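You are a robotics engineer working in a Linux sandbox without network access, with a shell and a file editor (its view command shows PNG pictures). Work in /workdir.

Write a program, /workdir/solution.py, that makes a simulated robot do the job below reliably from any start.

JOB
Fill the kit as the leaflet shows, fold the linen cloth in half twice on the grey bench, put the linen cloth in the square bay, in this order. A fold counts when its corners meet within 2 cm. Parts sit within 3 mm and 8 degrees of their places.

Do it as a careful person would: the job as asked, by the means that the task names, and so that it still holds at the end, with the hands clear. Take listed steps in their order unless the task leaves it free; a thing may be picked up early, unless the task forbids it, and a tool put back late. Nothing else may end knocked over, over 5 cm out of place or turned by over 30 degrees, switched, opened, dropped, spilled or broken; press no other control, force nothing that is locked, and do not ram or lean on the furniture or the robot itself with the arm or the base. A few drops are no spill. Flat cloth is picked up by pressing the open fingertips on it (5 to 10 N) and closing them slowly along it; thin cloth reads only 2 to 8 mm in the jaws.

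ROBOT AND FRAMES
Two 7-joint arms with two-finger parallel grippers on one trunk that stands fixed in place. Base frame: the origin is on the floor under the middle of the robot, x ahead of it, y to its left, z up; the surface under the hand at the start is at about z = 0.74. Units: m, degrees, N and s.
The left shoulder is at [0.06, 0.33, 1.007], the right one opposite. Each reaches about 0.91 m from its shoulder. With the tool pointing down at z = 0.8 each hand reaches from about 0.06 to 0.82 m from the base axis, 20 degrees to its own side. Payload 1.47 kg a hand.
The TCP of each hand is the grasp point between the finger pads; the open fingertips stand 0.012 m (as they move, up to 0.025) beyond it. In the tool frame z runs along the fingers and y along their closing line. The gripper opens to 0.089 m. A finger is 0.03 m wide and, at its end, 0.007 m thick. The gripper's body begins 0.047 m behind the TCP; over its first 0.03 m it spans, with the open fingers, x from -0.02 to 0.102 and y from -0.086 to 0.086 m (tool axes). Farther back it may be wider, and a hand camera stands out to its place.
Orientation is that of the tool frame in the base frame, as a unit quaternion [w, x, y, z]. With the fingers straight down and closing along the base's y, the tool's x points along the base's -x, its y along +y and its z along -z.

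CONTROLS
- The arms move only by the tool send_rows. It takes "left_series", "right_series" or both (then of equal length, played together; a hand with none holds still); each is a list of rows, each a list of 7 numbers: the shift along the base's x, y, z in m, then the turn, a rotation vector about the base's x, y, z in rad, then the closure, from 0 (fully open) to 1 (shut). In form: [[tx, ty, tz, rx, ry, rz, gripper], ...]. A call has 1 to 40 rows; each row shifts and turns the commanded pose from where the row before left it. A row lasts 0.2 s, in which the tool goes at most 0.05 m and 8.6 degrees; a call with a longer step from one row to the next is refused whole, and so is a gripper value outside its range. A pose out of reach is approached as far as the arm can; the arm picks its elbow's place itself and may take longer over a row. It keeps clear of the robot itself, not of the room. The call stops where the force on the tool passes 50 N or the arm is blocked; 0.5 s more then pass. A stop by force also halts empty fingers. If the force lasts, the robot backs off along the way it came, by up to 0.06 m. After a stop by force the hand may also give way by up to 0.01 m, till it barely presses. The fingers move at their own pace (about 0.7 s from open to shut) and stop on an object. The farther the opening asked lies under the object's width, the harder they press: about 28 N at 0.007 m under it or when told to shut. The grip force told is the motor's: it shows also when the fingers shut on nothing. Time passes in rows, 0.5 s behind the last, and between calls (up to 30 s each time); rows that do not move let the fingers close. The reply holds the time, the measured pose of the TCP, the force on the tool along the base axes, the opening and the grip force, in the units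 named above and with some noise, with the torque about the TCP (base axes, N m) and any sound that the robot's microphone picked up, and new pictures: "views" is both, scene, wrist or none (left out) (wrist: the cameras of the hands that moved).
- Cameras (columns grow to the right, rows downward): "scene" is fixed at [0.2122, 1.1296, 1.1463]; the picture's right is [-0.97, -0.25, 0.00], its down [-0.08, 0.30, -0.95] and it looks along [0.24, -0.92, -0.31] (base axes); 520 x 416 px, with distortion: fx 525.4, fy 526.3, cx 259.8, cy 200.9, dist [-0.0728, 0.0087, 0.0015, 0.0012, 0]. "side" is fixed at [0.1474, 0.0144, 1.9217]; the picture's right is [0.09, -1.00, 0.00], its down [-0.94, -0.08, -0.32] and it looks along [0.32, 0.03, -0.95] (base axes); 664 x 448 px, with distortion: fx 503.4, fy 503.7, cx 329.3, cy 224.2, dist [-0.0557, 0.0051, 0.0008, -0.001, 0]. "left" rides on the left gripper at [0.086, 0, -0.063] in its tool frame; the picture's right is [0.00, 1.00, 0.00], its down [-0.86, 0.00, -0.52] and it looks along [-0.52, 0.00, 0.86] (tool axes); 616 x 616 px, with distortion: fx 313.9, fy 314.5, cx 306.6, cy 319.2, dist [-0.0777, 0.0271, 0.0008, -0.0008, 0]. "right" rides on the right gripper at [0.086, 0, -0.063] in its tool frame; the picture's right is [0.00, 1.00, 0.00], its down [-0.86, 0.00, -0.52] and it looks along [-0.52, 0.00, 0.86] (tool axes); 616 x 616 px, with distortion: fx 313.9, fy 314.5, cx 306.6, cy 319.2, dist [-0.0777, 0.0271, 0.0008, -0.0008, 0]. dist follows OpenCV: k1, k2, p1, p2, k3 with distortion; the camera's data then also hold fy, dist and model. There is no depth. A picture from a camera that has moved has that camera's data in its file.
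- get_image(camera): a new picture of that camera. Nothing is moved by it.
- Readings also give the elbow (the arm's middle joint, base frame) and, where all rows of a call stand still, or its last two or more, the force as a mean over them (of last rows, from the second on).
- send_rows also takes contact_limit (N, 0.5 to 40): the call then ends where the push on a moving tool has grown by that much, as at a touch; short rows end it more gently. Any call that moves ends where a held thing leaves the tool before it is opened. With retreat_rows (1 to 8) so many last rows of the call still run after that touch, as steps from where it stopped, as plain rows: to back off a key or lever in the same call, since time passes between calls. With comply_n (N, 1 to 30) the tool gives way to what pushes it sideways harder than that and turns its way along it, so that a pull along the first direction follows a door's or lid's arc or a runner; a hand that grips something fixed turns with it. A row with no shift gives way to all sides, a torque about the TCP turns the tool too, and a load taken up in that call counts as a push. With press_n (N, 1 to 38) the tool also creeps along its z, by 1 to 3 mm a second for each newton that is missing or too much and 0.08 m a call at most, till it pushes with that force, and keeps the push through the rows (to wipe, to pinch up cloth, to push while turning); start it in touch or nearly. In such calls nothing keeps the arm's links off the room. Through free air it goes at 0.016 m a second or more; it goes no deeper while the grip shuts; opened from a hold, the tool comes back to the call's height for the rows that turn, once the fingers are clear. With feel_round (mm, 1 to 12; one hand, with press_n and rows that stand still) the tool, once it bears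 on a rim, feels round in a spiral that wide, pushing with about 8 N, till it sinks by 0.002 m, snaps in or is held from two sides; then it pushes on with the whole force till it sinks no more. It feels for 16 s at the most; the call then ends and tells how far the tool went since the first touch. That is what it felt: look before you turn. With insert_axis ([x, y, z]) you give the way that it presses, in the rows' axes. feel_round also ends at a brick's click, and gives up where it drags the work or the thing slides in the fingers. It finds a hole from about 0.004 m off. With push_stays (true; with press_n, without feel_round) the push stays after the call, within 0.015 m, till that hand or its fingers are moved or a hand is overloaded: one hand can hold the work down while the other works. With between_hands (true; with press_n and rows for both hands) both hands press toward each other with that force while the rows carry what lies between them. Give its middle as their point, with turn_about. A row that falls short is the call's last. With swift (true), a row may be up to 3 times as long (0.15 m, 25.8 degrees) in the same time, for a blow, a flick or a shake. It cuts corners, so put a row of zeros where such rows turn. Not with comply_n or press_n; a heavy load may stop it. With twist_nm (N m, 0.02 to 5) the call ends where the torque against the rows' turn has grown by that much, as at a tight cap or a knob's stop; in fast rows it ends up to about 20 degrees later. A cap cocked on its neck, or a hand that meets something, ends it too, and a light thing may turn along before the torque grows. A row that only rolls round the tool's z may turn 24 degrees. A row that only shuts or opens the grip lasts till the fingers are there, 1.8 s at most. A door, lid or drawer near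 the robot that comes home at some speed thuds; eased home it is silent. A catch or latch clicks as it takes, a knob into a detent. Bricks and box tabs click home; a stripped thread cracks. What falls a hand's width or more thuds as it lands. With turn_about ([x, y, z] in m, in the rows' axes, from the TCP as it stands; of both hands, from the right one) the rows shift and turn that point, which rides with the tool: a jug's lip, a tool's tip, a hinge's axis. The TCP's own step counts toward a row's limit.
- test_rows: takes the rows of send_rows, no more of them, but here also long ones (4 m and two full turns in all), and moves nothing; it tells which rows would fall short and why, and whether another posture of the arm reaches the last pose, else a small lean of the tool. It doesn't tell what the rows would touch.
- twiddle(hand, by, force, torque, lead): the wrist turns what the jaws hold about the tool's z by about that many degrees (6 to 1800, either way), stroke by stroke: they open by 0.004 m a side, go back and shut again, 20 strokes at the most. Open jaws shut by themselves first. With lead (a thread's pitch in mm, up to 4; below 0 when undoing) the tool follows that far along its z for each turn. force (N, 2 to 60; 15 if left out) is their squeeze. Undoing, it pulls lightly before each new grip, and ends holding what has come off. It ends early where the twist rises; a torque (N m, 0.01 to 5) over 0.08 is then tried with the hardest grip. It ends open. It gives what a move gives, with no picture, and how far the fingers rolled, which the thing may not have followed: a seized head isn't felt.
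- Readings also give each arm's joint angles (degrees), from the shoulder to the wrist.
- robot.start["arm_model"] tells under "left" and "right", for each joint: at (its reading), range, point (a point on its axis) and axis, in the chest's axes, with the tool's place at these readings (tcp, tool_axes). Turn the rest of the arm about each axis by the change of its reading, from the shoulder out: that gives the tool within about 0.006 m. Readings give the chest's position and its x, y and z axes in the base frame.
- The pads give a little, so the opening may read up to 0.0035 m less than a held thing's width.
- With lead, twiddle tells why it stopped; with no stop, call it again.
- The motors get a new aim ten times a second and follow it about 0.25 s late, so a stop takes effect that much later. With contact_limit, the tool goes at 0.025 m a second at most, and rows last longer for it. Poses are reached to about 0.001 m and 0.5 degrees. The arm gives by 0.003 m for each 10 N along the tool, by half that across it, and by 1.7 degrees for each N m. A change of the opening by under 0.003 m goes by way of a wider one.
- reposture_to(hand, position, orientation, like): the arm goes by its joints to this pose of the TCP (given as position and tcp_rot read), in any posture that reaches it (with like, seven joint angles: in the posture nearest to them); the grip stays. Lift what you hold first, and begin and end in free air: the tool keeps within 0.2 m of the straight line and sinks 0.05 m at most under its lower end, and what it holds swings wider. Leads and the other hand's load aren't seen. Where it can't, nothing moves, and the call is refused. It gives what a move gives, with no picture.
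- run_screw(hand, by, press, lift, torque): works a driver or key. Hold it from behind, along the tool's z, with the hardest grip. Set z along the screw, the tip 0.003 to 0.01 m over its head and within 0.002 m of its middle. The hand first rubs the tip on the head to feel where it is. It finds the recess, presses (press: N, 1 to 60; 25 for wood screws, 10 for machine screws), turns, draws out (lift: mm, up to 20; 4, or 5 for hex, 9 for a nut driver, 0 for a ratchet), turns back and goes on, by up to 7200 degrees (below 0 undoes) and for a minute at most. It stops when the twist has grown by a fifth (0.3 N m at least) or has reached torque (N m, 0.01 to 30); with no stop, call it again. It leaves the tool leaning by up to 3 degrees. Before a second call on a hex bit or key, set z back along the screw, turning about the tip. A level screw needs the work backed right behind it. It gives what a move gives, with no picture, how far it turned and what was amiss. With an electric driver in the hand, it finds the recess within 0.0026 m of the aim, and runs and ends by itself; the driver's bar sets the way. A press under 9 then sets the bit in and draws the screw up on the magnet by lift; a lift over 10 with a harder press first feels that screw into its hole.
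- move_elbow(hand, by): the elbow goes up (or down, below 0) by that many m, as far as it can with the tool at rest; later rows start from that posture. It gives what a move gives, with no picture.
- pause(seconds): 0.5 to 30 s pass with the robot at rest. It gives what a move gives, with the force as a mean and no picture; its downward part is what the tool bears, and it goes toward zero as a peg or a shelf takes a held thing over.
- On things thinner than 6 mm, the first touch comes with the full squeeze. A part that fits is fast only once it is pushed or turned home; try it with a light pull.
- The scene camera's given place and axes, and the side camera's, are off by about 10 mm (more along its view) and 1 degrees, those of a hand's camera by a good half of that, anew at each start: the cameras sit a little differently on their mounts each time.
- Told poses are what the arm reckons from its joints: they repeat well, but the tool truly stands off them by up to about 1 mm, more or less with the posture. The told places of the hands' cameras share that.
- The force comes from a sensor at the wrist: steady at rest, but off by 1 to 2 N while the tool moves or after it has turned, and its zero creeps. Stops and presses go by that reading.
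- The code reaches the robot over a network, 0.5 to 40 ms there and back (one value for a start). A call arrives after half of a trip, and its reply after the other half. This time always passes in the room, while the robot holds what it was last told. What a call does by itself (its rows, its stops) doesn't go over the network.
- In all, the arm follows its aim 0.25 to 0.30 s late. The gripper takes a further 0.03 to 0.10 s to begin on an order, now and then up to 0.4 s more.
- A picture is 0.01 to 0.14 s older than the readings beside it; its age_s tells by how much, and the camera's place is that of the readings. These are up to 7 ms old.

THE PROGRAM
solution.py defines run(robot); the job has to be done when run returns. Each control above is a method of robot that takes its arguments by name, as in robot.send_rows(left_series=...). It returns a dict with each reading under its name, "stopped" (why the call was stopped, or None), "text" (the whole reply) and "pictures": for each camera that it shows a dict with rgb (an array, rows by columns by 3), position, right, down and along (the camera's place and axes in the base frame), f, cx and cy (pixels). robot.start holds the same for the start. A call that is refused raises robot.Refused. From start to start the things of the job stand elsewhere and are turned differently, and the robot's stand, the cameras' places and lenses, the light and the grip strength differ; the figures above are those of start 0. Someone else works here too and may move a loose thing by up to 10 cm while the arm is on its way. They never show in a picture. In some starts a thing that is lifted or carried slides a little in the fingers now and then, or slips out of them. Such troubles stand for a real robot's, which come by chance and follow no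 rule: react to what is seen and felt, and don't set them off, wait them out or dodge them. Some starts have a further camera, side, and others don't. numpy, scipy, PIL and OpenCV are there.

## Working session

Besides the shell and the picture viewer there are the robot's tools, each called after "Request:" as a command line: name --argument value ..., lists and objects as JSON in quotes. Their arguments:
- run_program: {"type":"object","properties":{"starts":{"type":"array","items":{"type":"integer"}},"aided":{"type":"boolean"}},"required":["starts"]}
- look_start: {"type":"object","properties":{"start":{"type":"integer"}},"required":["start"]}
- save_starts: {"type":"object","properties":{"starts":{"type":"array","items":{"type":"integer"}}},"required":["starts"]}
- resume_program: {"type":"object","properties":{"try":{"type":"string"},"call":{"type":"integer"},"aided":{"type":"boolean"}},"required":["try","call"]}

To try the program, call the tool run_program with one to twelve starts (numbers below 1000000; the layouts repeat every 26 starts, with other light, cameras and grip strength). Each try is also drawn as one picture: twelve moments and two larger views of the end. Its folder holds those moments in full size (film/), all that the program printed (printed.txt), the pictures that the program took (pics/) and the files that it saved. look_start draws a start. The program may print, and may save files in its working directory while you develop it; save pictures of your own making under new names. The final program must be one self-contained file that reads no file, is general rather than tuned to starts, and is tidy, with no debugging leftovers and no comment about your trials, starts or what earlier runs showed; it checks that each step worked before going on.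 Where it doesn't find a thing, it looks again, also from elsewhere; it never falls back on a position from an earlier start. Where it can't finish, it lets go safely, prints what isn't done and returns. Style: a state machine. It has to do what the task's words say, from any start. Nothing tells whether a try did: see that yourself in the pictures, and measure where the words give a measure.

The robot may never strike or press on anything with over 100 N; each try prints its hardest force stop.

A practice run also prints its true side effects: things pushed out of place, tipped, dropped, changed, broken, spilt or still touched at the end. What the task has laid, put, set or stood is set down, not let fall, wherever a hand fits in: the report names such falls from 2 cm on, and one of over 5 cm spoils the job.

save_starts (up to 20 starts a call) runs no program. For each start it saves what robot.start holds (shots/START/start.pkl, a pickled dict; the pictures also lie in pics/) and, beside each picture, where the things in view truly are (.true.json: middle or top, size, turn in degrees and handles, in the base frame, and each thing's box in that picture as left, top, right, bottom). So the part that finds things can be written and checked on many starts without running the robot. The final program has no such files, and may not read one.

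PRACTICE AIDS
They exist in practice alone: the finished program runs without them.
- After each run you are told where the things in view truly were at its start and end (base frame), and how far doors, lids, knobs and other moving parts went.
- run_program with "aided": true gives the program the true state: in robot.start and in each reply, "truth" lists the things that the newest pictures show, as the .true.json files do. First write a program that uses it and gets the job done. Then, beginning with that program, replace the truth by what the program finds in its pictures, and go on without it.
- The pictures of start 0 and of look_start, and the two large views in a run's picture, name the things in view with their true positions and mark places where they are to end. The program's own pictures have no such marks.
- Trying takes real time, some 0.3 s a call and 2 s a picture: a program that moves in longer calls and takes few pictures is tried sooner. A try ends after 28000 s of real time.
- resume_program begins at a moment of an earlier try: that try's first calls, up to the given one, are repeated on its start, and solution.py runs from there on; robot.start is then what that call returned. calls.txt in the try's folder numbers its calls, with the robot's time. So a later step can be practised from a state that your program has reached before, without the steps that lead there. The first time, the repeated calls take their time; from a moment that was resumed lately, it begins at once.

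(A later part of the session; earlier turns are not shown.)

```bash
cd /workdir && wc -l src/*.py && cat src/z_job.py
```

```text
    88 src/a_base.py
   285 src/b_motion.py
   107 src/c_camera.py
   231 src/d_kit.py
   241 src/e_parts.py
   158 src/f_plan.py
   184 src/g_filler.py
   245 src/h_cloth.py
   629 src/i_folder.py
   240 src/z_job.py
  2408 total
# --------------------------------------------------------------------------
# The job
# --------------------------------------------------------------------------

# For each hand: places (x, y, yaw) from which to look for the kit, and views (y on the kit, yaw) to calibrate by.
OVERLOOKS = {"left": ((0.42, 0.2, -200.0), (0.40, 0.05, -230.0), (0.45, 0.3, -160.0)),
             "right": ((0.45, 0.05, -150.0), (0.42, 0.15, -130.0), (0.45, -0.05, -170.0))}
CALIBRATION_LOOKS = {"left": ((0.15, -110.0), (0.02, -190.0), (0.16, -200.0), (0.09, -290.0)),
                     "right": ((0.09, -50.0), (0.09, -130.0), (0.09, -210.0))}


class State(Enum):
    SIGHT_RIGHT = auto()
    SIGHT_LEFT = auto()
    NEXT_PART = auto()
    SEARCH_PARTS = auto()
    INSPECT_PART = auto()
    PICK_PART = auto()
    PUT_PART = auto()
    RECOVER_PART = auto()
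    CHECK_KIT = auto()
    FIND_CLOTH = auto()
    OPEN_CLOTH = auto()
    DRAPE_CLOTH = auto()
    SQUARE_CLOTH = auto()
    FOLD_ONCE = auto()
    FOLD_TWICE = auto()
    SMOOTH_CLOTH = auto()
    STOW_CLOTH = auto()
    CHECK_BAY = auto()
    RECOVER_CLOTH = auto()
    GIVE_UP = auto()
    END = auto()


# For each state: how often it may be entered (for each part), and what follows trouble in it.
RULES = {
    State.SIGHT_RIGHT: (6, State.SIGHT_RIGHT),
    State.SIGHT_LEFT: (6, State.SIGHT_LEFT),
    State.NEXT_PART: (99, State.RECOVER_PART),
    State.SEARCH_PARTS: (14, State.RECOVER_PART),
    State.INSPECT_PART: (12, State.RECOVER_PART),
    State.PICK_PART: (10, State.RECOVER_PART),
    State.PUT_PART: (10, State.RECOVER_PART),
    State.RECOVER_PART: (20, State.RECOVER_PART),
    State.CHECK_KIT: (8, State.RECOVER_PART),
    State.FIND_CLOTH: (80, State.CHECK_BAY),
    State.OPEN_CLOTH: (30, State.RECOVER_CLOTH),
    State.DRAPE_CLOTH: (15, State.RECOVER_CLOTH),
    State.SQUARE_CLOTH: (20, State.RECOVER_CLOTH),
    State.FOLD_ONCE: (10, State.RECOVER_CLOTH),
    State.FOLD_TWICE: (12, State.RECOVER_CLOTH),
    State.SMOOTH_CLOTH: (10, State.RECOVER_CLOTH),
    State.STOW_CLOTH: (10, State.RECOVER_CLOTH),
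    State.CHECK_BAY: (15, State.RECOVER_CLOTH),
    State.RECOVER_CLOTH: (25, State.RECOVER_CLOTH),
    State.GIVE_UP: (1, State.END),
}


class Job:
    """The state machine: each state is the method of its name and returns the next state."""

    def __init__(self, robot):
        self.rig = Rig(robot)
        self.filler = self.folder = self.part = None
        self.folds, self.stowed = 0, False
        self.visits, self.tries, self.state = Counter(), Counter(), State.SIGHT_RIGHT

    def run(self):
        while self.state is not State.END:
            self.visits[self.state, self.part] += 1
            if self.visit > RULES[self.state][0]:
                self.state = State.GIVE_UP
            try:
                self.state = getattr(self, self.state.name.lower())()
            except Trouble as trouble:
                print(f"{self.state.name}: {trouble}")
                self.state = RULES[self.state][1]

    @property
    def visit(self):
        return self.visits[self.state, self.part]

    def sight(self, hand):
        """Find the kit with a hand's camera, and calibrate that on the empty pockets."""
        x, y, yaw = OVERLOOKS[hand.side][(self.visit - 1) % 3]
        hand.travel(Way(vec(x, y, LOOK_Z), tool_frame(yaw, 12.0)))
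        views = [hand.look()]
        score, kit, _ = match_pockets(views[0], LEAFLET, (x, y), 0.3)
        if score < 0.55:
            raise Trouble("the kit does not show")
        for y, yaw in CALIBRATION_LOOKS[hand.side]:
            hand.move(hand.within_reach(viewpoint(kit.at(0.0, y, RIM_Z), 0.25, yaw, 25.0)))
            views.append(hand.look())
        kit, hand.mount_error = calibrate(views, kit.at(0.0, 0.09, 0.0))
        hand.colour_cast = colour_cast(views, kit)
        return kit

    def sight_right(self):
        self.rig.left.travel(parked(self.rig.left, None))
        kit = self.sight(self.rig.right)
        self.rig.right.travel(parked(self.rig.right, kit))
        return State.SIGHT_LEFT

    def sight_left(self):
        self.filler = Filler(self.rig.left, Scene(self.rig, self.sight(self.rig.left)))
        return State.NEXT_PART

    def next_part(self):
        placements = self.filler.scene.placements
        self.part = next((part for part in LEAFLET if part not in self.filler.seated), None)
        if self.part is None:
            return State.CHECK_KIT
        placement = placements.get(self.part)
        if placement is None or (len(placements) < len(LEAFLET) and self.visits[State.SEARCH_PARTS, self.part] < 3):
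            return State.SEARCH_PARTS
        plain = placement.tilt < 1.0 and placement.score > SURE_SCORE and not self.visits[State.PICK_PART, self.part]
        return State.PICK_PART if plain else State.INSPECT_PART

    def search_parts(self):
        self.filler.survey()
        return State.NEXT_PART

    def inspect_part(self):
        self.filler.inspect(self.part)
        return State.NEXT_PART if self.part in self.filler.seated else State.PICK_PART

    def pick_part(self):
        self.filler.pick(self.part)
        return State.PUT_PART

    def put_part(self):
        self.filler.put()
        return State.NEXT_PART

    def recover_part(self):
        filler = self.filler
        filler.rise()
        if filler.grip and not filler.holds():
            filler.grip, filler.lost_at = None, filler.hand.position
        if not filler.grip:
            return State.NEXT_PART
        if self.visits[State.PUT_PART, self.part] % 2 == 0:
            filler.target = filler.parking(self.part)
        return State.PUT_PART

    def check_kit(self):
        if not self.filler.check_kit():
            return State.NEXT_PART
        self.filler.go(parked(self.rig.left, self.filler.kit))
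        if self.stowed:
            return State.END
        self.folder = self.folder or Folder(self.rig, self.filler.scene)
        return State.FIND_CLOTH

    def find_cloth(self):
        """See how the cloth lies, and take the last step that it is ready for and that has tries left."""
        folder = self.folder
        folder.look()
        most_skew = 0.004 + 0.003 * self.tries[State.SQUARE_CLOTH]
        for state, most, is_ready in ((State.SMOOTH_CLOTH, 1, self.folds == 2 and folder.is_folded_twice(0.016, 0.9)),
                                      (State.STOW_CLOTH, 3, self.folds == 2 and folder.is_folded_twice(0.011, 0.935)),
                                      (State.FOLD_TWICE, 2, self.folds > 0 and folder.strip() is not None),
                                      (State.SQUARE_CLOTH, 3, folder.is_open() and folder.skew()[0] > most_skew),
                                      (State.FOLD_ONCE, 2, folder.is_open())):
            if is_ready and self.tries[state] < most:
                self.tries[state] += 1
                return state
        self.folds, self.tries = 0, Counter()
        return State.OPEN_CLOTH

    def open_cloth(self):
        """Open the cloth by its likeliest edge, or bring that within reach; every third time it takes a clear edge or a drape."""
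        strict = self.visit % 3 == 0
        options = self.folder.edge_pinches(0.3 if strict else 0.02)
        for pinches in options:
            plan = self.folder.plan_opening(pinches)
            if plan.course is not None:
                self.folder.open(plan)
                return State.FIND_CLOTH
        if strict or not options:
            return State.DRAPE_CLOTH
        self.folder.draw_near(options[0][0])
        return State.FIND_CLOTH

    def drape_cloth(self):
        self.folder.drape_by_corner()
        return State.FIND_CLOTH

    def square_cloth(self):
        self.folder.square()
        return State.FIND_CLOTH

    def fold_once(self):
        self.folder.fold_once()
        self.folds = 1
        return State.FIND_CLOTH

    def fold_twice(self):
        self.folder.fold_twice()
        self.folds = 2
        return State.FIND_CLOTH

    def smooth_cloth(self):
        self.folder.smooth()
        return State.FIND_CLOTH

    def stow_cloth(self):
        self.folder.stow()
        return State.CHECK_BAY

    def check_bay(self):
        packet = self.folder.look_into_bay()
        self.stowed = self.folds == 2 and self.folder.is_stowed(packet)
        if not self.stowed:
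            self.folds = 0
            self.folder.drape(packet.middle, 0.0)
            return State.FIND_CLOTH
        self.rig.right.travel(parked(self.rig.right, self.folder.kit))
        return State.CHECK_KIT

    def recover_cloth(self):
        self.folder.let_go()
        return State.FIND_CLOTH

    def give_up(self):
        seated = self.filler.seated if self.filler else set()
        undone = [f"the {part.name} in its pocket" for part in LEAFLET if part not in seated]
        undone += ["the first fold", "the second fold"][self.folds:] + ["the cloth in the bay"] * (not self.stowed)
        print("Not done: " + (", ".join(undone) or "the last look at the kit"))
        if self.filler and self.filler.grip:
            self.filler.set_down()
        if self.folder and not self.stowed:
            self.folder.let_go()
        return State.END


def run(robot):
    Job(robot).run()
```

```bash
cd /workdir && cat src/i_folder.py
```

```text
# --------------------------------------------------------------------------
# Handling the cloth
# --------------------------------------------------------------------------

HOLD_OPENING = 0.001
PINCH_FORCE = 7.0
EDGE_INSET = 0.012
HOVER = 0.08
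LOOK_Z = 1.06
FREE_Z = 0.92
TRUNK_FRONT = 0.2
LEFT_STANDBY = (0.36, 0.2)
ATTITUDES = np.array(list(itertools.product((0, 180), range(-60, 61, 15), (0, 15, 30, 42, -15))))
CLOTH_AREAS = ((0.05, -0.38), (0.2, -0.3), (0.2, -0.5), (-0.05, -0.5), (-0.05, -0.28))
DOWNWARD = [0.0, 0.0, -1.0]

# Places to lay the cloth: how far from the bench's front and from the board, and what speaks against them.
BENCH_PLACES = ((0.022, 0.025, 0.0), (0.07, 0.025, 0.5), (0.12, 0.025, 1.0), (0.008, 0.01, 2.0))
STRIP_PLACES = ((0.07, 0.015, 0.0), (0.1, 0.015, 0.3), (0.125, 0.015, 0.6), (0.05, 0.008, 1.5))

# The packet's top layer falls back when it is carried; the open cloth is sheared by this much to give that layer a lead.
LEAD = 0.008

# The strip is propped on the rim of the bay, so that a finger can get under its end.
OVERHANG = 0.011
PROP_RISE = vec(0.0, -0.012, 0.038)
PROPPED_LENGTH = 0.261
PROP_FOOT = -0.245

# The path of the lower pad's edge under that end: how far it is past the bay's wall and over the rim, and the opening.
BITE_PATH = ((-0.028, -0.0085, 0.034), (-0.004, -0.0085, 0.034), (-0.004, 0.0, 0.03), (0.004, 0.009, 0.005), (0.005, 0.01, 0.0))

# The packet is carried by an arch of this length; the rear pad's way into the bay: how far short of its end, how high.
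ARCH_LENGTH = 0.055
BAY_PATH = ((0.12, 0.038), (0.03, 0.03), (0.012, 0.014), (0.0, 0.008))
BAY_END = (0.0, BAY_MIDDLE[1] + 0.03, FLOOR_Z)


def parked(hand, kit):
    """Where a hand waits out of the other's way."""
    place = vec(0.36, 0.5) if hand.side == "left" else kit.at(-0.03, -0.42, 0.0)[:2]
    return Way(vec(place, LOOK_Z), tool_frame(-180.0))


def holds_cloth(hand):
    return hand.closure > 0.98 and max(0.0006, 0.0003 + FULL_OPENING * (1.0 - hand.closure)) < hand.opening < 0.02


def nip_offset(frame):
    """From the TCP to the lowest edge of the shut fingertips."""
    return frame @ vec(-0.015 * np.clip(frame[2, 0] / 0.17, -1.0, 1.0), 0.0, TIP_BEYOND_TCP)


def slanted(hand, point, inward, tilt):
    """The frame in which the fingers close along inward, and point that way by the tilt."""
    upright = min((tool_frame(bearing(inward) + side) for side in (90.0, -90.0)), key=lambda frame: abs(hand.roll(point, frame)))
    return turn(np.cross(inward, UP), tilt) @ upright


def nip_way(point, frame, **options):
    return Way(point - nip_offset(frame), frame, **options)


def pad_way(point, frame, side, opening, **options):
    """The waypoint that puts the edge of the pad on one side at a point."""
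    pad = frame @ vec(0.0, np.sign(frame[:, 1] @ side) * opening / 2, tip_beyond(opening))
    return Way(point - pad, frame, closure_for(opening), **options)


@dataclass
class Pinch:
    """Where a hand takes the cloth, and the way in which the ridge between its pads should run."""
    hand: Hand
    point: np.ndarray
    ridge: float
    opening: float
    flap: float = 0.0  # length of the cloth that it takes up ahead of the nip
    skim: float = 0.0  # how high the fingers pass over that flap once it is laid
    slack: float = 0.0  # by how much the ridge may run askew
    shift: object = 0.0  # how far the hand goes along the bench from there


@dataclass
class Course:
    """A way to draw hanging cloth out flat: the nips' path, with the fingers' tilt toward the trailing cloth."""
    path: np.ndarray
    tilts: np.ndarray
    back: np.ndarray
    ridge: float
    middle: np.ndarray
    opening: float
    cost: float = 0.0
    left_aside: object = 0.0  # how far the left nip keeps off the path


@dataclass(eq=False)
class Stance:
    """An attitude of a hand (its flip, how far it stands askew, its lean), and its waypoints at a row of places."""
    hand: Hand
    attitude: np.ndarray
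    ways: list
    cost: float
    shift: object = 0.0

    def way(self, index, lift=0.0, **options):
        return Way(self.ways[index].position + self.shift + lift * UP, self.ways[index].frame, **options)

    @cached_property
    def skeletons(self):
        return np.array([self.hand.skeleton(way.position, way.frame) for way in (self.ways[0], self.ways[-1])])


@dataclass
class Plan:
    """For each pinch, the hand's stance at it and along the course."""
    cost: float
    pinches: list = None
    course: Course = None
    takes: list = None
    carries: list = None


def crowding(stances):
    """What speaks against the arms standing so at one time."""
    gap = min((norm(one.skeletons[:, None] - other.skeletons[:, :, None]).min()
               for one, other in itertools.combinations(stances, 2)), default=1.0)
    return np.inf if gap < 0.12 else 3.0 * ramp(gap, 0.18, 0.12)


def trailing_path(length, run):
    """The path by which cloth that hangs this long is laid and dragged taut."""
    shares = np.array([1.0, 0.75, 0.5, 0.25, 0.1])
    return [(run + 0.02, length + 0.04, 40.0), *zip(run * shares, length * shares ** 0.8, 40.0 * shares)]


def combing_path(length, run):
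    """Likewise for cloth that is lowered in front of the bench and drawn in over its edge."""
    return [(run, length + 0.06, 25.0), (run, 0.05, 25.0), (0.05, 0.025, 5.0)]


class Planner:
    """Finds how the hands can stand at the cloth and carry it."""

    def __init__(self, scene):
        self.scene, self.kit, self.obstacles = scene, scene.kit, scene.obstacles()

    def has_room(self, stance, opening):
        gaps = np.array([self.scene.gaps(way.position, way.frame, opening, self.obstacles) for way in stance.ways])
        return np.all(gaps > (0.008, -0.003))

    def allows(self, hand, way):
        opening = FULL_OPENING * (1.0 - way.closure)
        gaps = np.array(self.scene.gaps(way.position, way.frame, opening, self.obstacles))
        return hand.can_take(way.position, way.frame, 0.005) and np.all(gaps > (0.008, -0.002))

    def are_apart(self, stances, opening):
        """Whether grippers that stand so keep clear of each other."""
        return all(self.scene.gaps(one.position, one.frame, opening, gripper_points(other.position, other.frame, opening))[0] > 0.015
                   for one, other in itertools.permutations([stance.way(0) for stance in stances], 2))

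    def course(self, end, yaw, side, path, opening, depth, cost=0.0):
        """A course in the kit's frame; seen from the left hand toward the right one, the cloth trails left (1) or right (-1)."""
        path, back = np.array(path, float), side * heading(yaw + self.kit.yaw)
        end = self.kit.to_base(end)
        return Course(end + path[:, :2] @ np.array([back, UP]), path[:, 2], back, yaw + self.kit.yaw - 90.0,
                      end + depth / 2 * back, opening, cost)

    def courses(self, depth, width, pinch, sides=(1, -1), yaws=(0, 12, 24, 36), places=BENCH_PLACES):
        """Ways to lay cloth of this size on the bench, each with a last stroke over the pinched flap."""
        length, finish = depth - pinch.flap, [(0.015, 0.01, 0.0), (0.0, 0.003, 0.0), (-pinch.opening, pinch.skim, 0.0)]
        for yaw, (ahead, aside, awkward), side in itertools.product(yaws, places, sides):
            half = abs(turn(UP, yaw)) @ vec(depth, width, 0.0) / 2
            middle = vec(BENCH_FRONT + ahead + half[0], BOARD_Y[0] - aside - half[1], BENCH_Z)
            end = middle + (pinch.flap - depth / 2) * side * heading(yaw)
            starts = [(trailing_path(length, length + trail), 0.5 + (0.15 - trail) / 0.04) for trail in (0.15, 0.11, 0.07)]
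            if side < 0:
                to_edge = (2 * half[0] + ahead + 0.03) / heading(yaw)[0] - pinch.flap
                starts = [(combing_path(length, to_edge), 0.0), *starts[1:]]
            for start, cost in starts:
                cost += yaw / 24.0 + awkward
                course = self.course(end, yaw, side, start + finish, pinch.opening, length - pinch.flap, cost)
                if course.path[:, 0].min() - abs(course.back[1]) * width / 2 > TRUNK_FRONT:
                    yield course

    def folding_courses(self, pinch, span):
        """Ways to lay the halves on each other on the bench, and then again with their left end on the rim."""
        for course in self.courses(CLOTH_SIDE / 2, CLOTH_SIDE, pinch, (-1,), (0,), STRIP_PLACES):
            left_nip = self.kit.from_base(course.middle)[1] + span / 2 + PROP_RISE[1]
            shift = (BAY_Y[0] + OVERHANG - EDGE_INSET - left_nip) * heading(self.kit.yaw + 90.0)
            propped = np.arange(2 * len(course.path) - 1) >= len(course.path) - 1
            yield replace(course, path=np.vstack([course.path[:-1], course.path + shift]), middle=course.middle + shift,
                          tilts=vec(course.tilts[:-1], course.tilts), left_aside=np.outer(propped, PROP_RISE))

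    def stances(self, pinch, points, ridge, tilts):
        """The stances in which a hand reaches all the points, tilted as given, with its ridge running this way."""
        hand = pinch.hand
        for attitude in ATTITUDES[abs(ATTITUDES[:, 1]) <= pinch.slack]:
            flip, askew, lean = attitude
            frames = tilts @ tool_frame(ridge + flip + askew, lean)
            ways = [nip_way(point, frame) for point, frame in zip(points, frames)]
            margin = min(hand.reach_margin(way.position, way.frame) for way in ways)
            if margin > 0.008 and all(hand.can_take(way.position, way.frame) for way in ways):
                yield Stance(hand, attitude, ways, (askew / 40.0) ** 2 + (lean / 40.0) ** 2 + ramp(margin, 0.03, 0.0))

    def takes(self, pinches):
        """The best ways for the hands to stand at their pinches at one time with their costs, a few for each way to face."""
        options = [[stance for stance in self.stances(pinch, (pinch.point, pinch.point + HOVER * UP, pinch.point + pinch.shift),
                                                      pinch.ridge, [np.eye(3)] * 3)
                    if self.has_room(stance, pinch.opening)] for pinch in pinches]
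        pairings = [(sum(stance.cost for stance in stances) + crowding(stances), stances) for stances in itertools.product(*options)]
        chosen, counts = [], Counter()
        for cost, stances in sorted(pairings, key=lambda pairing: pairing[0]):
            flips = tuple(stance.attitude[0] for stance in stances)
            if cost < np.inf and counts[flips] < 15 and self.are_apart(stances, pinches[0].opening):
                counts[flips] += 1
                chosen.append((cost, stances))
        return chosen

    def plan(self, pinches, span, courses, sag=0.0):
        """The best way to lay the cloth by pinches that are held this far apart, and at first closer by the sag."""
        def strain(take, carry):
            flipped, askew, lean = carry.attitude - take.attitude
            return np.inf if flipped else carry.cost + (askew / 25.0) ** 2 + (lean / 20.0) ** 2

        @lru_cache(maxsize=None)
        def best_carry(take, carries, opening):
            for carry in sorted(carries, key=lambda carry: strain(take, carry)):
                rolls = [take.hand.roll(stance.ways[0].position, stance.ways[0].frame) for stance in (take, carry)]
                if strain(take, carry) < best.cost and abs(rolls[1] - rolls[0]) < 170.0 and has_room(carry, opening):
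                    return strain(take, carry), carry
            return np.inf, None

        choices, best, has_room = self.takes(pinches), Plan(np.inf), lru_cache(maxsize=None)(self.has_room)
        for course in sorted(courses, key=lambda course: course.cost):
            if not choices or course.cost + choices[0][0] > best.cost:
                break
            tilts = np.array([turn(np.cross(course.back, UP), tilt) for tilt in course.tilts])
            half = span / 2 * heading(course.ridge)
            options = [tuple(self.stances(pinch, path, course.ridge, tilts))
                       for pinch, path in zip(pinches, (course.path - half + course.left_aside, course.path + half))]
            for stance in options[-1]:
                stance.shift = -sag * heading(course.ridge)
            for cost, takes in choices:
                costs, carries = zip(*(best_carry(*pair, course.opening) for pair in zip(takes, options)))
                cost += course.cost + sum(costs)
                if cost < best.cost and crowding(carries) < np.inf and self.are_apart(carries, course.opening):
                    best = Plan(cost, pinches, course, takes, carries)
        return best


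class Folder:
    """The steps by which the hands open, fold and carry the cloth."""

    def __init__(self, rig, scene):
        self.rig, self.kit, self.planner = rig, scene.kit, Planner(scene)
        self.cloth, self.areas = None, itertools.cycle(CLOTH_AREAS)
        self.last_seen = self.kit.at(*next(self.areas), BENCH_Z)
        self.back, self.last_nip, self.doubted = heading(0.0), np.zeros(3), False
        self.empty_bay = self.view_of_bay()

    # ---- Moves

    def hands_at_work(self):
        left, right = self.rig.left, self.rig.right
        return [left, right] if self.kit.from_base(left.position)[1] < KIT_Y[1] else [right]

    def rise(self, hand, closure=None):
        hand.move(Way(vec(hand.position[:2], max(hand.position[2], FREE_Z)), closure=closure))

    def approach(self, pinches, stances):
        """Bring the fingers over their pinches; the left arm, which may reach under the right one, is never the higher."""
        for pinch, stance in zip(pinches[::-1], stances[::-1]):
            hand = pinch.hand
            self.rise(hand, closure_for(pinch.opening))
            high = hand.within_reach(stance.way(0, FREE_Z - stance.ways[0].position[2]), 0.008)
            if hand is self.rig.right:
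                hand.travel(high)
            else:
                hand.travel(Way(vec(LEFT_STANDBY, LOOK_Z), tool_frame(-200.0)))
                hand.move(high)
        self.rig.together({stance.hand: [stance.way(0, HOVER)] for stance in stances})

    def withdraw_left(self):
        left, right = self.rig.left, self.rig.right
        if left in self.hands_at_work():
            homeward = 0.04 * heading(bearing(left.shoulder - left.position))
            with suppress(Trouble):
                self.rig.together({left: [Way(left.position + 0.04 * UP + homeward)], right: [Way(right.position + 0.06 * UP)]})
            left.travel(Way(vec(LEFT_STANDBY, LOOK_Z), tool_frame(-200.0)))
        if norm(left.position - parked(left, self.kit).position) > 0.02:
            left.move(parked(left, self.kit))

    def check_unmoved(self, hand, point):
        """Raise if the cloth no longer lies as it did; a second doubt in a row is put down to the camera's slant."""
        try:
            moved = self.cloth.map.has_moved(ClothMap.of_bench(hand.look(), self.kit), point)
        except Trouble:
            moved = True
        self.doubted = moved and not self.doubted
< truncated lines 300-376 >
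... opened = hand.position + (opening / 2 - 0.003) * np.sign(hand.frame[2, 1]) * hand.frame[:, 1]
        clear = opened - 0.035 * hand.frame[:, 2]
        hand.move(Way(opened, closure=closure_for(opening), rows=6), Way(rows=2), Way(clear, step=0.006), Way(clear + 0.05 * UP, step=0.01))

    def slide(self, strokes):
        """Press shut fingers on the cloth and draw it along; each stroke is a hand, a point and a shift."""
        pinches = [Pinch(hand, self.on_surface(point), bearing(shift) + 90.0, 0.004, slack=60.0, shift=shift)
                   for hand, point, shift in strokes]
        choices = self.planner.takes(pinches)
        if not choices:
            raise Trouble("the hands cannot get at the cloth")
        stances = choices[0][1]
        self.approach(pinches, stances)
        self.rig.together({stance.hand: [stance.way(0, 0.004, step=0.015)] for stance in stances})
        self.rig.together({hand: [Way(rows=8), Way(hand.position + shift, step=0.003), Way(rows=3)] for hand, _, shift in strokes},
                          press_n=6.0, insert_axis=DOWNWARD)
        self.rig.together({hand: [Way(hand.position + HOVER * UP, step=0.02)] for hand, _, _ in strokes})
        self.withdraw_left()

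    def let_go(self):
        """Lower the cloth to the bench if it hangs, open the fingers and lift the hands clear."""
        hands = self.hands_at_work()
        middle = np.mean([hand.position for hand in hands], 0)
        if any(holds_cloth(hand) for hand in hands) and middle[2] > RIM_Z + 0.05:
            self.last_seen = self.on_free_bench(middle, 0.28)
            for shift in ((self.last_seen - middle) * (1, 1, 0), vec(-0.05, 0.0, BENCH_Z + 0.06 - middle[2])):
                with suppress(Trouble):
                    self.rig.together({hand: [hand.within_reach(Way(hand.position + shift, hand.frame, step=0.01), 0.005)]
                                       for hand in hands}, contact_limit=8.0)
        self.rig.together({hand: [Way(closure=min(hand.closure, closure_for(0.035)), rows=3), Way(rows=2)] for hand in hands})
        lift = max(0.0, FREE_Z - 0.04 - min(hand.position[2] for hand in hands))
        with suppress(Trouble):
            self.rig.together({hand: [Way(hand.position + lift * UP, step=0.02)] for hand in hands})
        self.withdraw_left()

    # ---- Looks

    def on_surface(self, point, thickness=0.0):
        return vec(point[:2], self.kit.surface(point) + thickness)

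    def on_free_bench(self, point, margin):
        """The nearest place on the bench right of the kit that lies this far from its ends."""
        x, y, _ = self.kit.from_base(point)
        return self.kit.at(np.clip(x, BENCH_FRONT + margin / 2, 0.25), np.clip(y, BENCH_END + margin, BOARD_Y[0] - margin / 2), BENCH_Z)

    def look(self):
        """See the cloth from three sides; where it does not show, the next look goes elsewhere."""
        hand, yaws = self.rig.right, (-110.0, -180.0, -250.0)
        self.rise(hand, 0.0)
        for _ in range(3):
            views, place, self.last_seen = [], self.on_free_bench(self.last_seen, 0.15), self.kit.at(*next(self.areas), BENCH_Z)
            for yaw in yaws if hand.roll(hand.position, hand.frame) > 0 else yaws[::-1]:
                hand.travel(hand.within_reach(viewpoint(place, 0.32, yaw, 15.0, 12.0)))
                views.append(hand.look())
            self.cloth = Cloth(views, self.kit)
            self.last_seen = self.cloth.map.middle
            if norm(self.on_free_bench(self.last_seen, 0.15) - place) < 0.09:
                return
        raise Trouble("the cloth lies at the edge of the pictures")

    @property
    def box(self):
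        return self.cloth.map.box(self.back)

    def is_open(self):
        cloth, box = self.cloth.map, self.box
        return (cloth.area > 0.925 * CLOTH_SIDE ** 2 and cloth.lies_flat(box, CLOTH_SIDE, CLOTH_SIDE, 0.03, 0.89)
                and max(map(cloth.gap, cloth.quadrangle(box))) < 0.018)

    def skew(self):
        """How far the open cloth's shear is off, and the ends of the diagonal that is too short."""
        tips = self.cloth.map.tips(self.cloth.map.box(heading(180.0)))
        aside = (tips[2:].mean(0) - tips[:2].mean(0)) @ unit(tips[1] - tips[0]) - LEAD
        return abs(aside), tips[int(aside > 0.0)::2]

    def strip(self):
        """If the cloth lies folded once with an end over the bay: its middle line, from the bay's wall to its far end."""
        outward, spread = heading(self.kit.yaw - 90.0), self.kit.from_base(self.cloth.map.outline)[:, 1]
        if spread.max() < BOARD_Y[0] or spread.min() > PROP_FOOT - 0.1:
            return None
        part = self.cloth.map.right_of(PROP_FOOT)
        box = part.box(outward)
        if not part.lies_flat(box, box.depth, CLOTH_SIDE / 2, 0.025, 0.88):
            return None
        far, cut = part.quadrangle(box).reshape(2, 2, 3).mean(1)
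        wall = far + (cut - far) * (BAY_Y[0] - self.kit.from_base(far)[1]) / ((far - cut) @ outward)
        fits = 0.0 < PROPPED_LENGTH - norm(far - wall) < 0.035 and abs(self.kit.from_base(wall)[0]) < BAY_X[1] - 0.025
        return (wall, far) if fits else None

    def is_folded_twice(self, slack, share):
        return self.cloth.map.lies_flat(self.box, CLOTH_SIDE / 2, CLOTH_SIDE / 2, slack, share)

    def view_of_bay(self):
        hand = self.rig.right
        self.rise(hand, 0.0)
        hand.travel(hand.within_reach(viewpoint(self.kit.at(*BAY_MIDDLE, FLOOR_Z), 0.25, -150.0, 10.0, 12.0)))
        return hand.look()

    def look_into_bay(self):
        self.cloth = None
        return ClothMap.of_bay(self.view_of_bay(), self.empty_bay, self.kit)

    def is_stowed(self, packet):
        """Whether the cloth in the bay lies within it and is still folded."""
        places = self.kit.from_base(packet.outline)[:, :2]
        return np.all(abs(places - BAY_MIDDLE) < BAY_X[1] + 0.014) and np.ptp(places[:, 1]) < CLOTH_SIDE / 2 + 0.025

    # ---- Opening

    def corner_pinch(self, hand, corner, other):
        """The pinch at a corner, for lifting the edge that leads to another one."""
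        edge = int(other.striped < 0.4) if corner.striped > 0.4 else int(np.argmax(corner.edges @ (other.tip - corner.tip)))
        along, across = corner.edges[edge], corner.edges[1 - edge]
        ridge = bearing(along if hand is self.rig.left else -along)
        return Pinch(hand, self.on_surface(corner.tip + 0.017 * along + 0.014 * across), ridge, 0.035, 0.03, 0.0035, 45.0)

    def edge_pinches(self, least_merit):
        """Pinches at pairs of corners that may end one edge, the likeliest first; the edge that was last held counts for less."""
        pairs = [(edge_merit(*pair), pair) for pair in itertools.combinations(self.cloth.corners[:8], 2)
                 if 0.09 < norm(pair[0].tip - pair[1].tip) < CLOTH_SIDE + 0.015]
        pairs += [(0.7 * pair[0].score * pair[1].score, pair) for pair in self.cloth.map.hems()]
        pairs = [(merit * (0.25 if norm((pair[0].tip + pair[1].tip) / 2 - self.last_nip) < 0.06 else 1.0), pair) for merit, pair in pairs]
        pairs.sort(key=lambda entry: -entry[0])
        ends = [sorted(pair, key=lambda corner: norm(corner.tip - self.rig.left.shoulder))
                for merit, pair in pairs[:3] if merit > max(least_merit, 0.6 * pairs[0][0])]
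        return [[self.corner_pinch(self.rig.left, left, right), self.corner_pinch(self.rig.right, right, left)] for left, right in ends]

    def plan_opening(self, pinches):
        return self.planner.plan(pinches, 0.235, self.planner.courses(CLOTH_SIDE, CLOTH_SIDE, pinches[0]), 0.05)

    def open(self, plan):
        """Lift the cloth by two corners, part the hands until the edge between them is taut, and lay it."""
        carry = plan.carries[1]
        self.pinch(plan)
        self.lift(plan, contact_limit=20.0)
        carry.shift = 0.0
        carry.hand.move(carry.way(0, step=0.0015), contact_limit=4.0)
        carry.shift = carry.hand.position - carry.way(0).position
        self.draw(plan)
        self.release(plan)

    def draw_near(self, pinch):
        """Slide the corner of a pinch toward the left hand."""
        corner = min(self.cloth.corners, key=lambda corner: norm(corner.tip - pinch.point))
        point = corner.tip + 0.035 * corner.inward
        toward = self.kit.at(BENCH_FRONT + 0.06, BOARD_Y[0] - 0.06, BENCH_Z) - vec(point[:2], BENCH_Z)
        self.slide([(self.rig.right, point, min(0.06, norm(toward)) * unit(toward))])

    def drape(self, point, ridge):
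        """Lift the cloth by one point and draw it out lengthwise, so that other corners come to lie free."""
        pinch = Pinch(self.rig.right, self.on_surface(point), ridge, 0.035, 0.03, 0.0035, 60.0)
        courses = list(self.planner.courses(1.38 * CLOTH_SIDE, CLOTH_SIDE, pinch))
        plan = min((self.planner.plan([replace(pinch, ridge=ridge + flip)], 0.0, courses) for flip in (0.0, 180.0)),
                   key=lambda plan: plan.cost)
        for step in (self.pinch, self.lift, self.draw, self.release):
            step(plan)

    def drape_by_corner(self):
        """Drape the cloth by a clear-cut corner that lies far from its middle or, if it lies slim, far from its long axis."""
        cloth, box = self.cloth, self.box
        weights = np.array([box.back * (box.depth < 2.2 * box.width), box.across * (box.width < 2.2 * box.depth)])
        corner = max(cloth.corners, key=lambda corner: corner.score * norm(weights @ (corner.tip - box.middle)) ** 2, default=None)
        if corner is None:
            self.drape(cloth.map.middle, 0.0)
        else:
            self.drape(corner.tip + 0.022 * corner.inward, bearing(corner.inward) + 90.0)

    # ---- Folding

    def square(self):
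        """Stretch the shorter diagonal of the open cloth, by more than it lacks since it springs back."""
        skew, ends = self.skew()
        stretch = min(0.04, skew + 0.009)
        left, right = sorted(ends, key=lambda corner: norm(corner - self.rig.left.shoulder))
        self.slide([(hand, corner - 0.05 * outward, stretch / 2 * outward) for hand, corner, outward in
                    ((self.rig.left, left, unit(left - right)), (self.rig.right, right, unit(right - left)))])

    def fold_once(self):
        """Lift the open cloth by its middle line and lay it with the near half on top."""
        box, points = self.box, []
        for end in (-1.0, 1.0):
            local = (self.cloth.map.outline - box.at(0.0, end)) @ np.array([box.back, end * box.across]).T
            back = np.median(local[(local[:, 0] > 0.05) & (abs(local[:, 1] + 0.03) < 0.015), 0]) - CLOTH_SIDE / 2
            across = np.median(local[(abs(local[:, 0] - back) < 0.02) & (local[:, 1] > -0.05), 1]) - EDGE_INSET
            points.append(box.at(0.0, end) + back * box.back + across * end * box.across)
        left, right = sorted(points, key=lambda point: norm(point - self.rig.left.shoulder))
        pinches = [Pinch(hand, point, bearing(right - left), 0.04, 0.02) for hand, point in ((self.rig.left, left), (self.rig.right, right))]
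        span = norm(right - left)
        plan = self.planner.plan(pinches, span, self.planner.folding_courses(pinches[0], span))
        self.pinch(plan)
        for first, last in ((0, len(plan.course.path) // 2), (len(plan.course.path) // 2, -1)):
            self.lift(plan, first)
            self.draw(plan, first, last)
        self.release(plan)

    def fold_twice(self):
        """Take the strip by the end that overhangs, and turn that over onto the other end like a page."""
        hand, (wall, far) = self.rig.right, self.strip()
        along, overhang = unit(far - wall), PROPPED_LENGTH - norm(far - wall)
        self.bite(vec(wall[:2], RIM_Z), along)
        start, end = hand.position + nip_offset(hand.frame), far - (0.011 + overhang / 2) * along + 0.0015 * self.back + 0.012 * UP
        first_tilt, ways = angle_between(hand.frame[:, 2], -UP), []
        for share in np.linspace(0.0, 1.0, 9)[1:]:
            cosine, sine, _ = heading(180.0 * share)
            point = start + (1.0 - cosine) / 2 * (end - start) + 0.083 * sine * UP
            ways.append(nip_way(point, slanted(hand, wall, along, first_tilt * (1.0 - share) - 20.0 * share), step=0.01))
        self.back, self.last_seen = along, far - CLOTH_SIDE / 4 * along
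        hand.move(*ways, Way(rows=2))
        self.check_held(hand)
        self.slip_off(0.04)

    def smooth(self):
        """Stroke the packet toward its loose corners, and press these down."""
        hand, box = self.rig.right, self.box
        corner = min(self.cloth.map.tips(box)[:2], key=lambda tip: tip[0]) + 0.006 * UP
        outward = heading(bearing(corner - box.middle))
        frame = slanted(hand, corner, outward, 0.0)
        start = nip_way(corner - 0.05 * outward, frame, closure=closure_for(0.004), step=0.005)
        self.reach_for(start, corner)
        hand.move(start, nip_way(corner - 0.002 * outward, frame, step=0.004), Way(rows=2), contact_limit=10.0)
        hand.move(Way(rows=8), press_n=6.0, insert_axis=DOWNWARD)
        hand.move(Way(hand.position + HOVER * UP, step=0.01))

    def stow(self):
        """Pin the packet behind its crease, push the crease up to an arch against the pin, and draw the packet into the bay by it."""
        def pinning(point, back, opening, **options):
            return pad_way(point, slanted(hand, pin, back, np.degrees(0.0012 / (opening + 0.007))), back, opening, **options)

        hand, box = self.rig.right, self.box
        pin = self.cloth.map.quadrangle(box)[2:].mean(0) + ARCH_LENGTH * box.back + 0.004 * UP
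        down = pinning(pin, box.back, ARCH_LENGTH + 0.008, step=0.005)
        if not self.planner.allows(hand, down):
            raise Trouble("the hand cannot get at the crease")
        self.reach_for(down, pin)
        hand.move(down)
        hand.move(Way(rows=8), press_n=8.0, insert_axis=DOWNWARD)
        pin[2] += hand.position[2] - down.position[2]
        for opening in np.linspace(ARCH_LENGTH + 0.008, 0.0, 7)[1:-1]:
            hand.move(pinning(pin, box.back, opening, rows=3))
        hand.move(Way(pinning(pin, box.back, 0.004).position, closure=closure_for(HOLD_OPENING)), Way(rows=2))
        back, held = box.back, 0.003 < hand.opening < 0.018
        if held:
            back, end = heading(self.kit.yaw - 90.0), self.kit.at(*BAY_END)
            carried = [pinning(pin + 0.05 * UP - 0.04 * box.back, box.back, 0.006, step=0.005),
                       *(pinning(end + short * back + height * UP, back, 0.006, step=0.008) for short, height in BAY_PATH)]
            hand.move(*(replace(way, closure=None) for way in carried), Way(rows=2))
            self.check_held(hand)
            pin = end + 0.004 * UP
        hand.move(pinning(pin + 0.006 * UP, back, 0.045, rows=8), pinning(pin + 0.018 * UP, back, 0.06, rows=4),
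                  pinning(pin + 0.08 * UP, back, 0.06, step=0.01))
        if not held:
            raise Trouble("the fingers did not get all layers")
```

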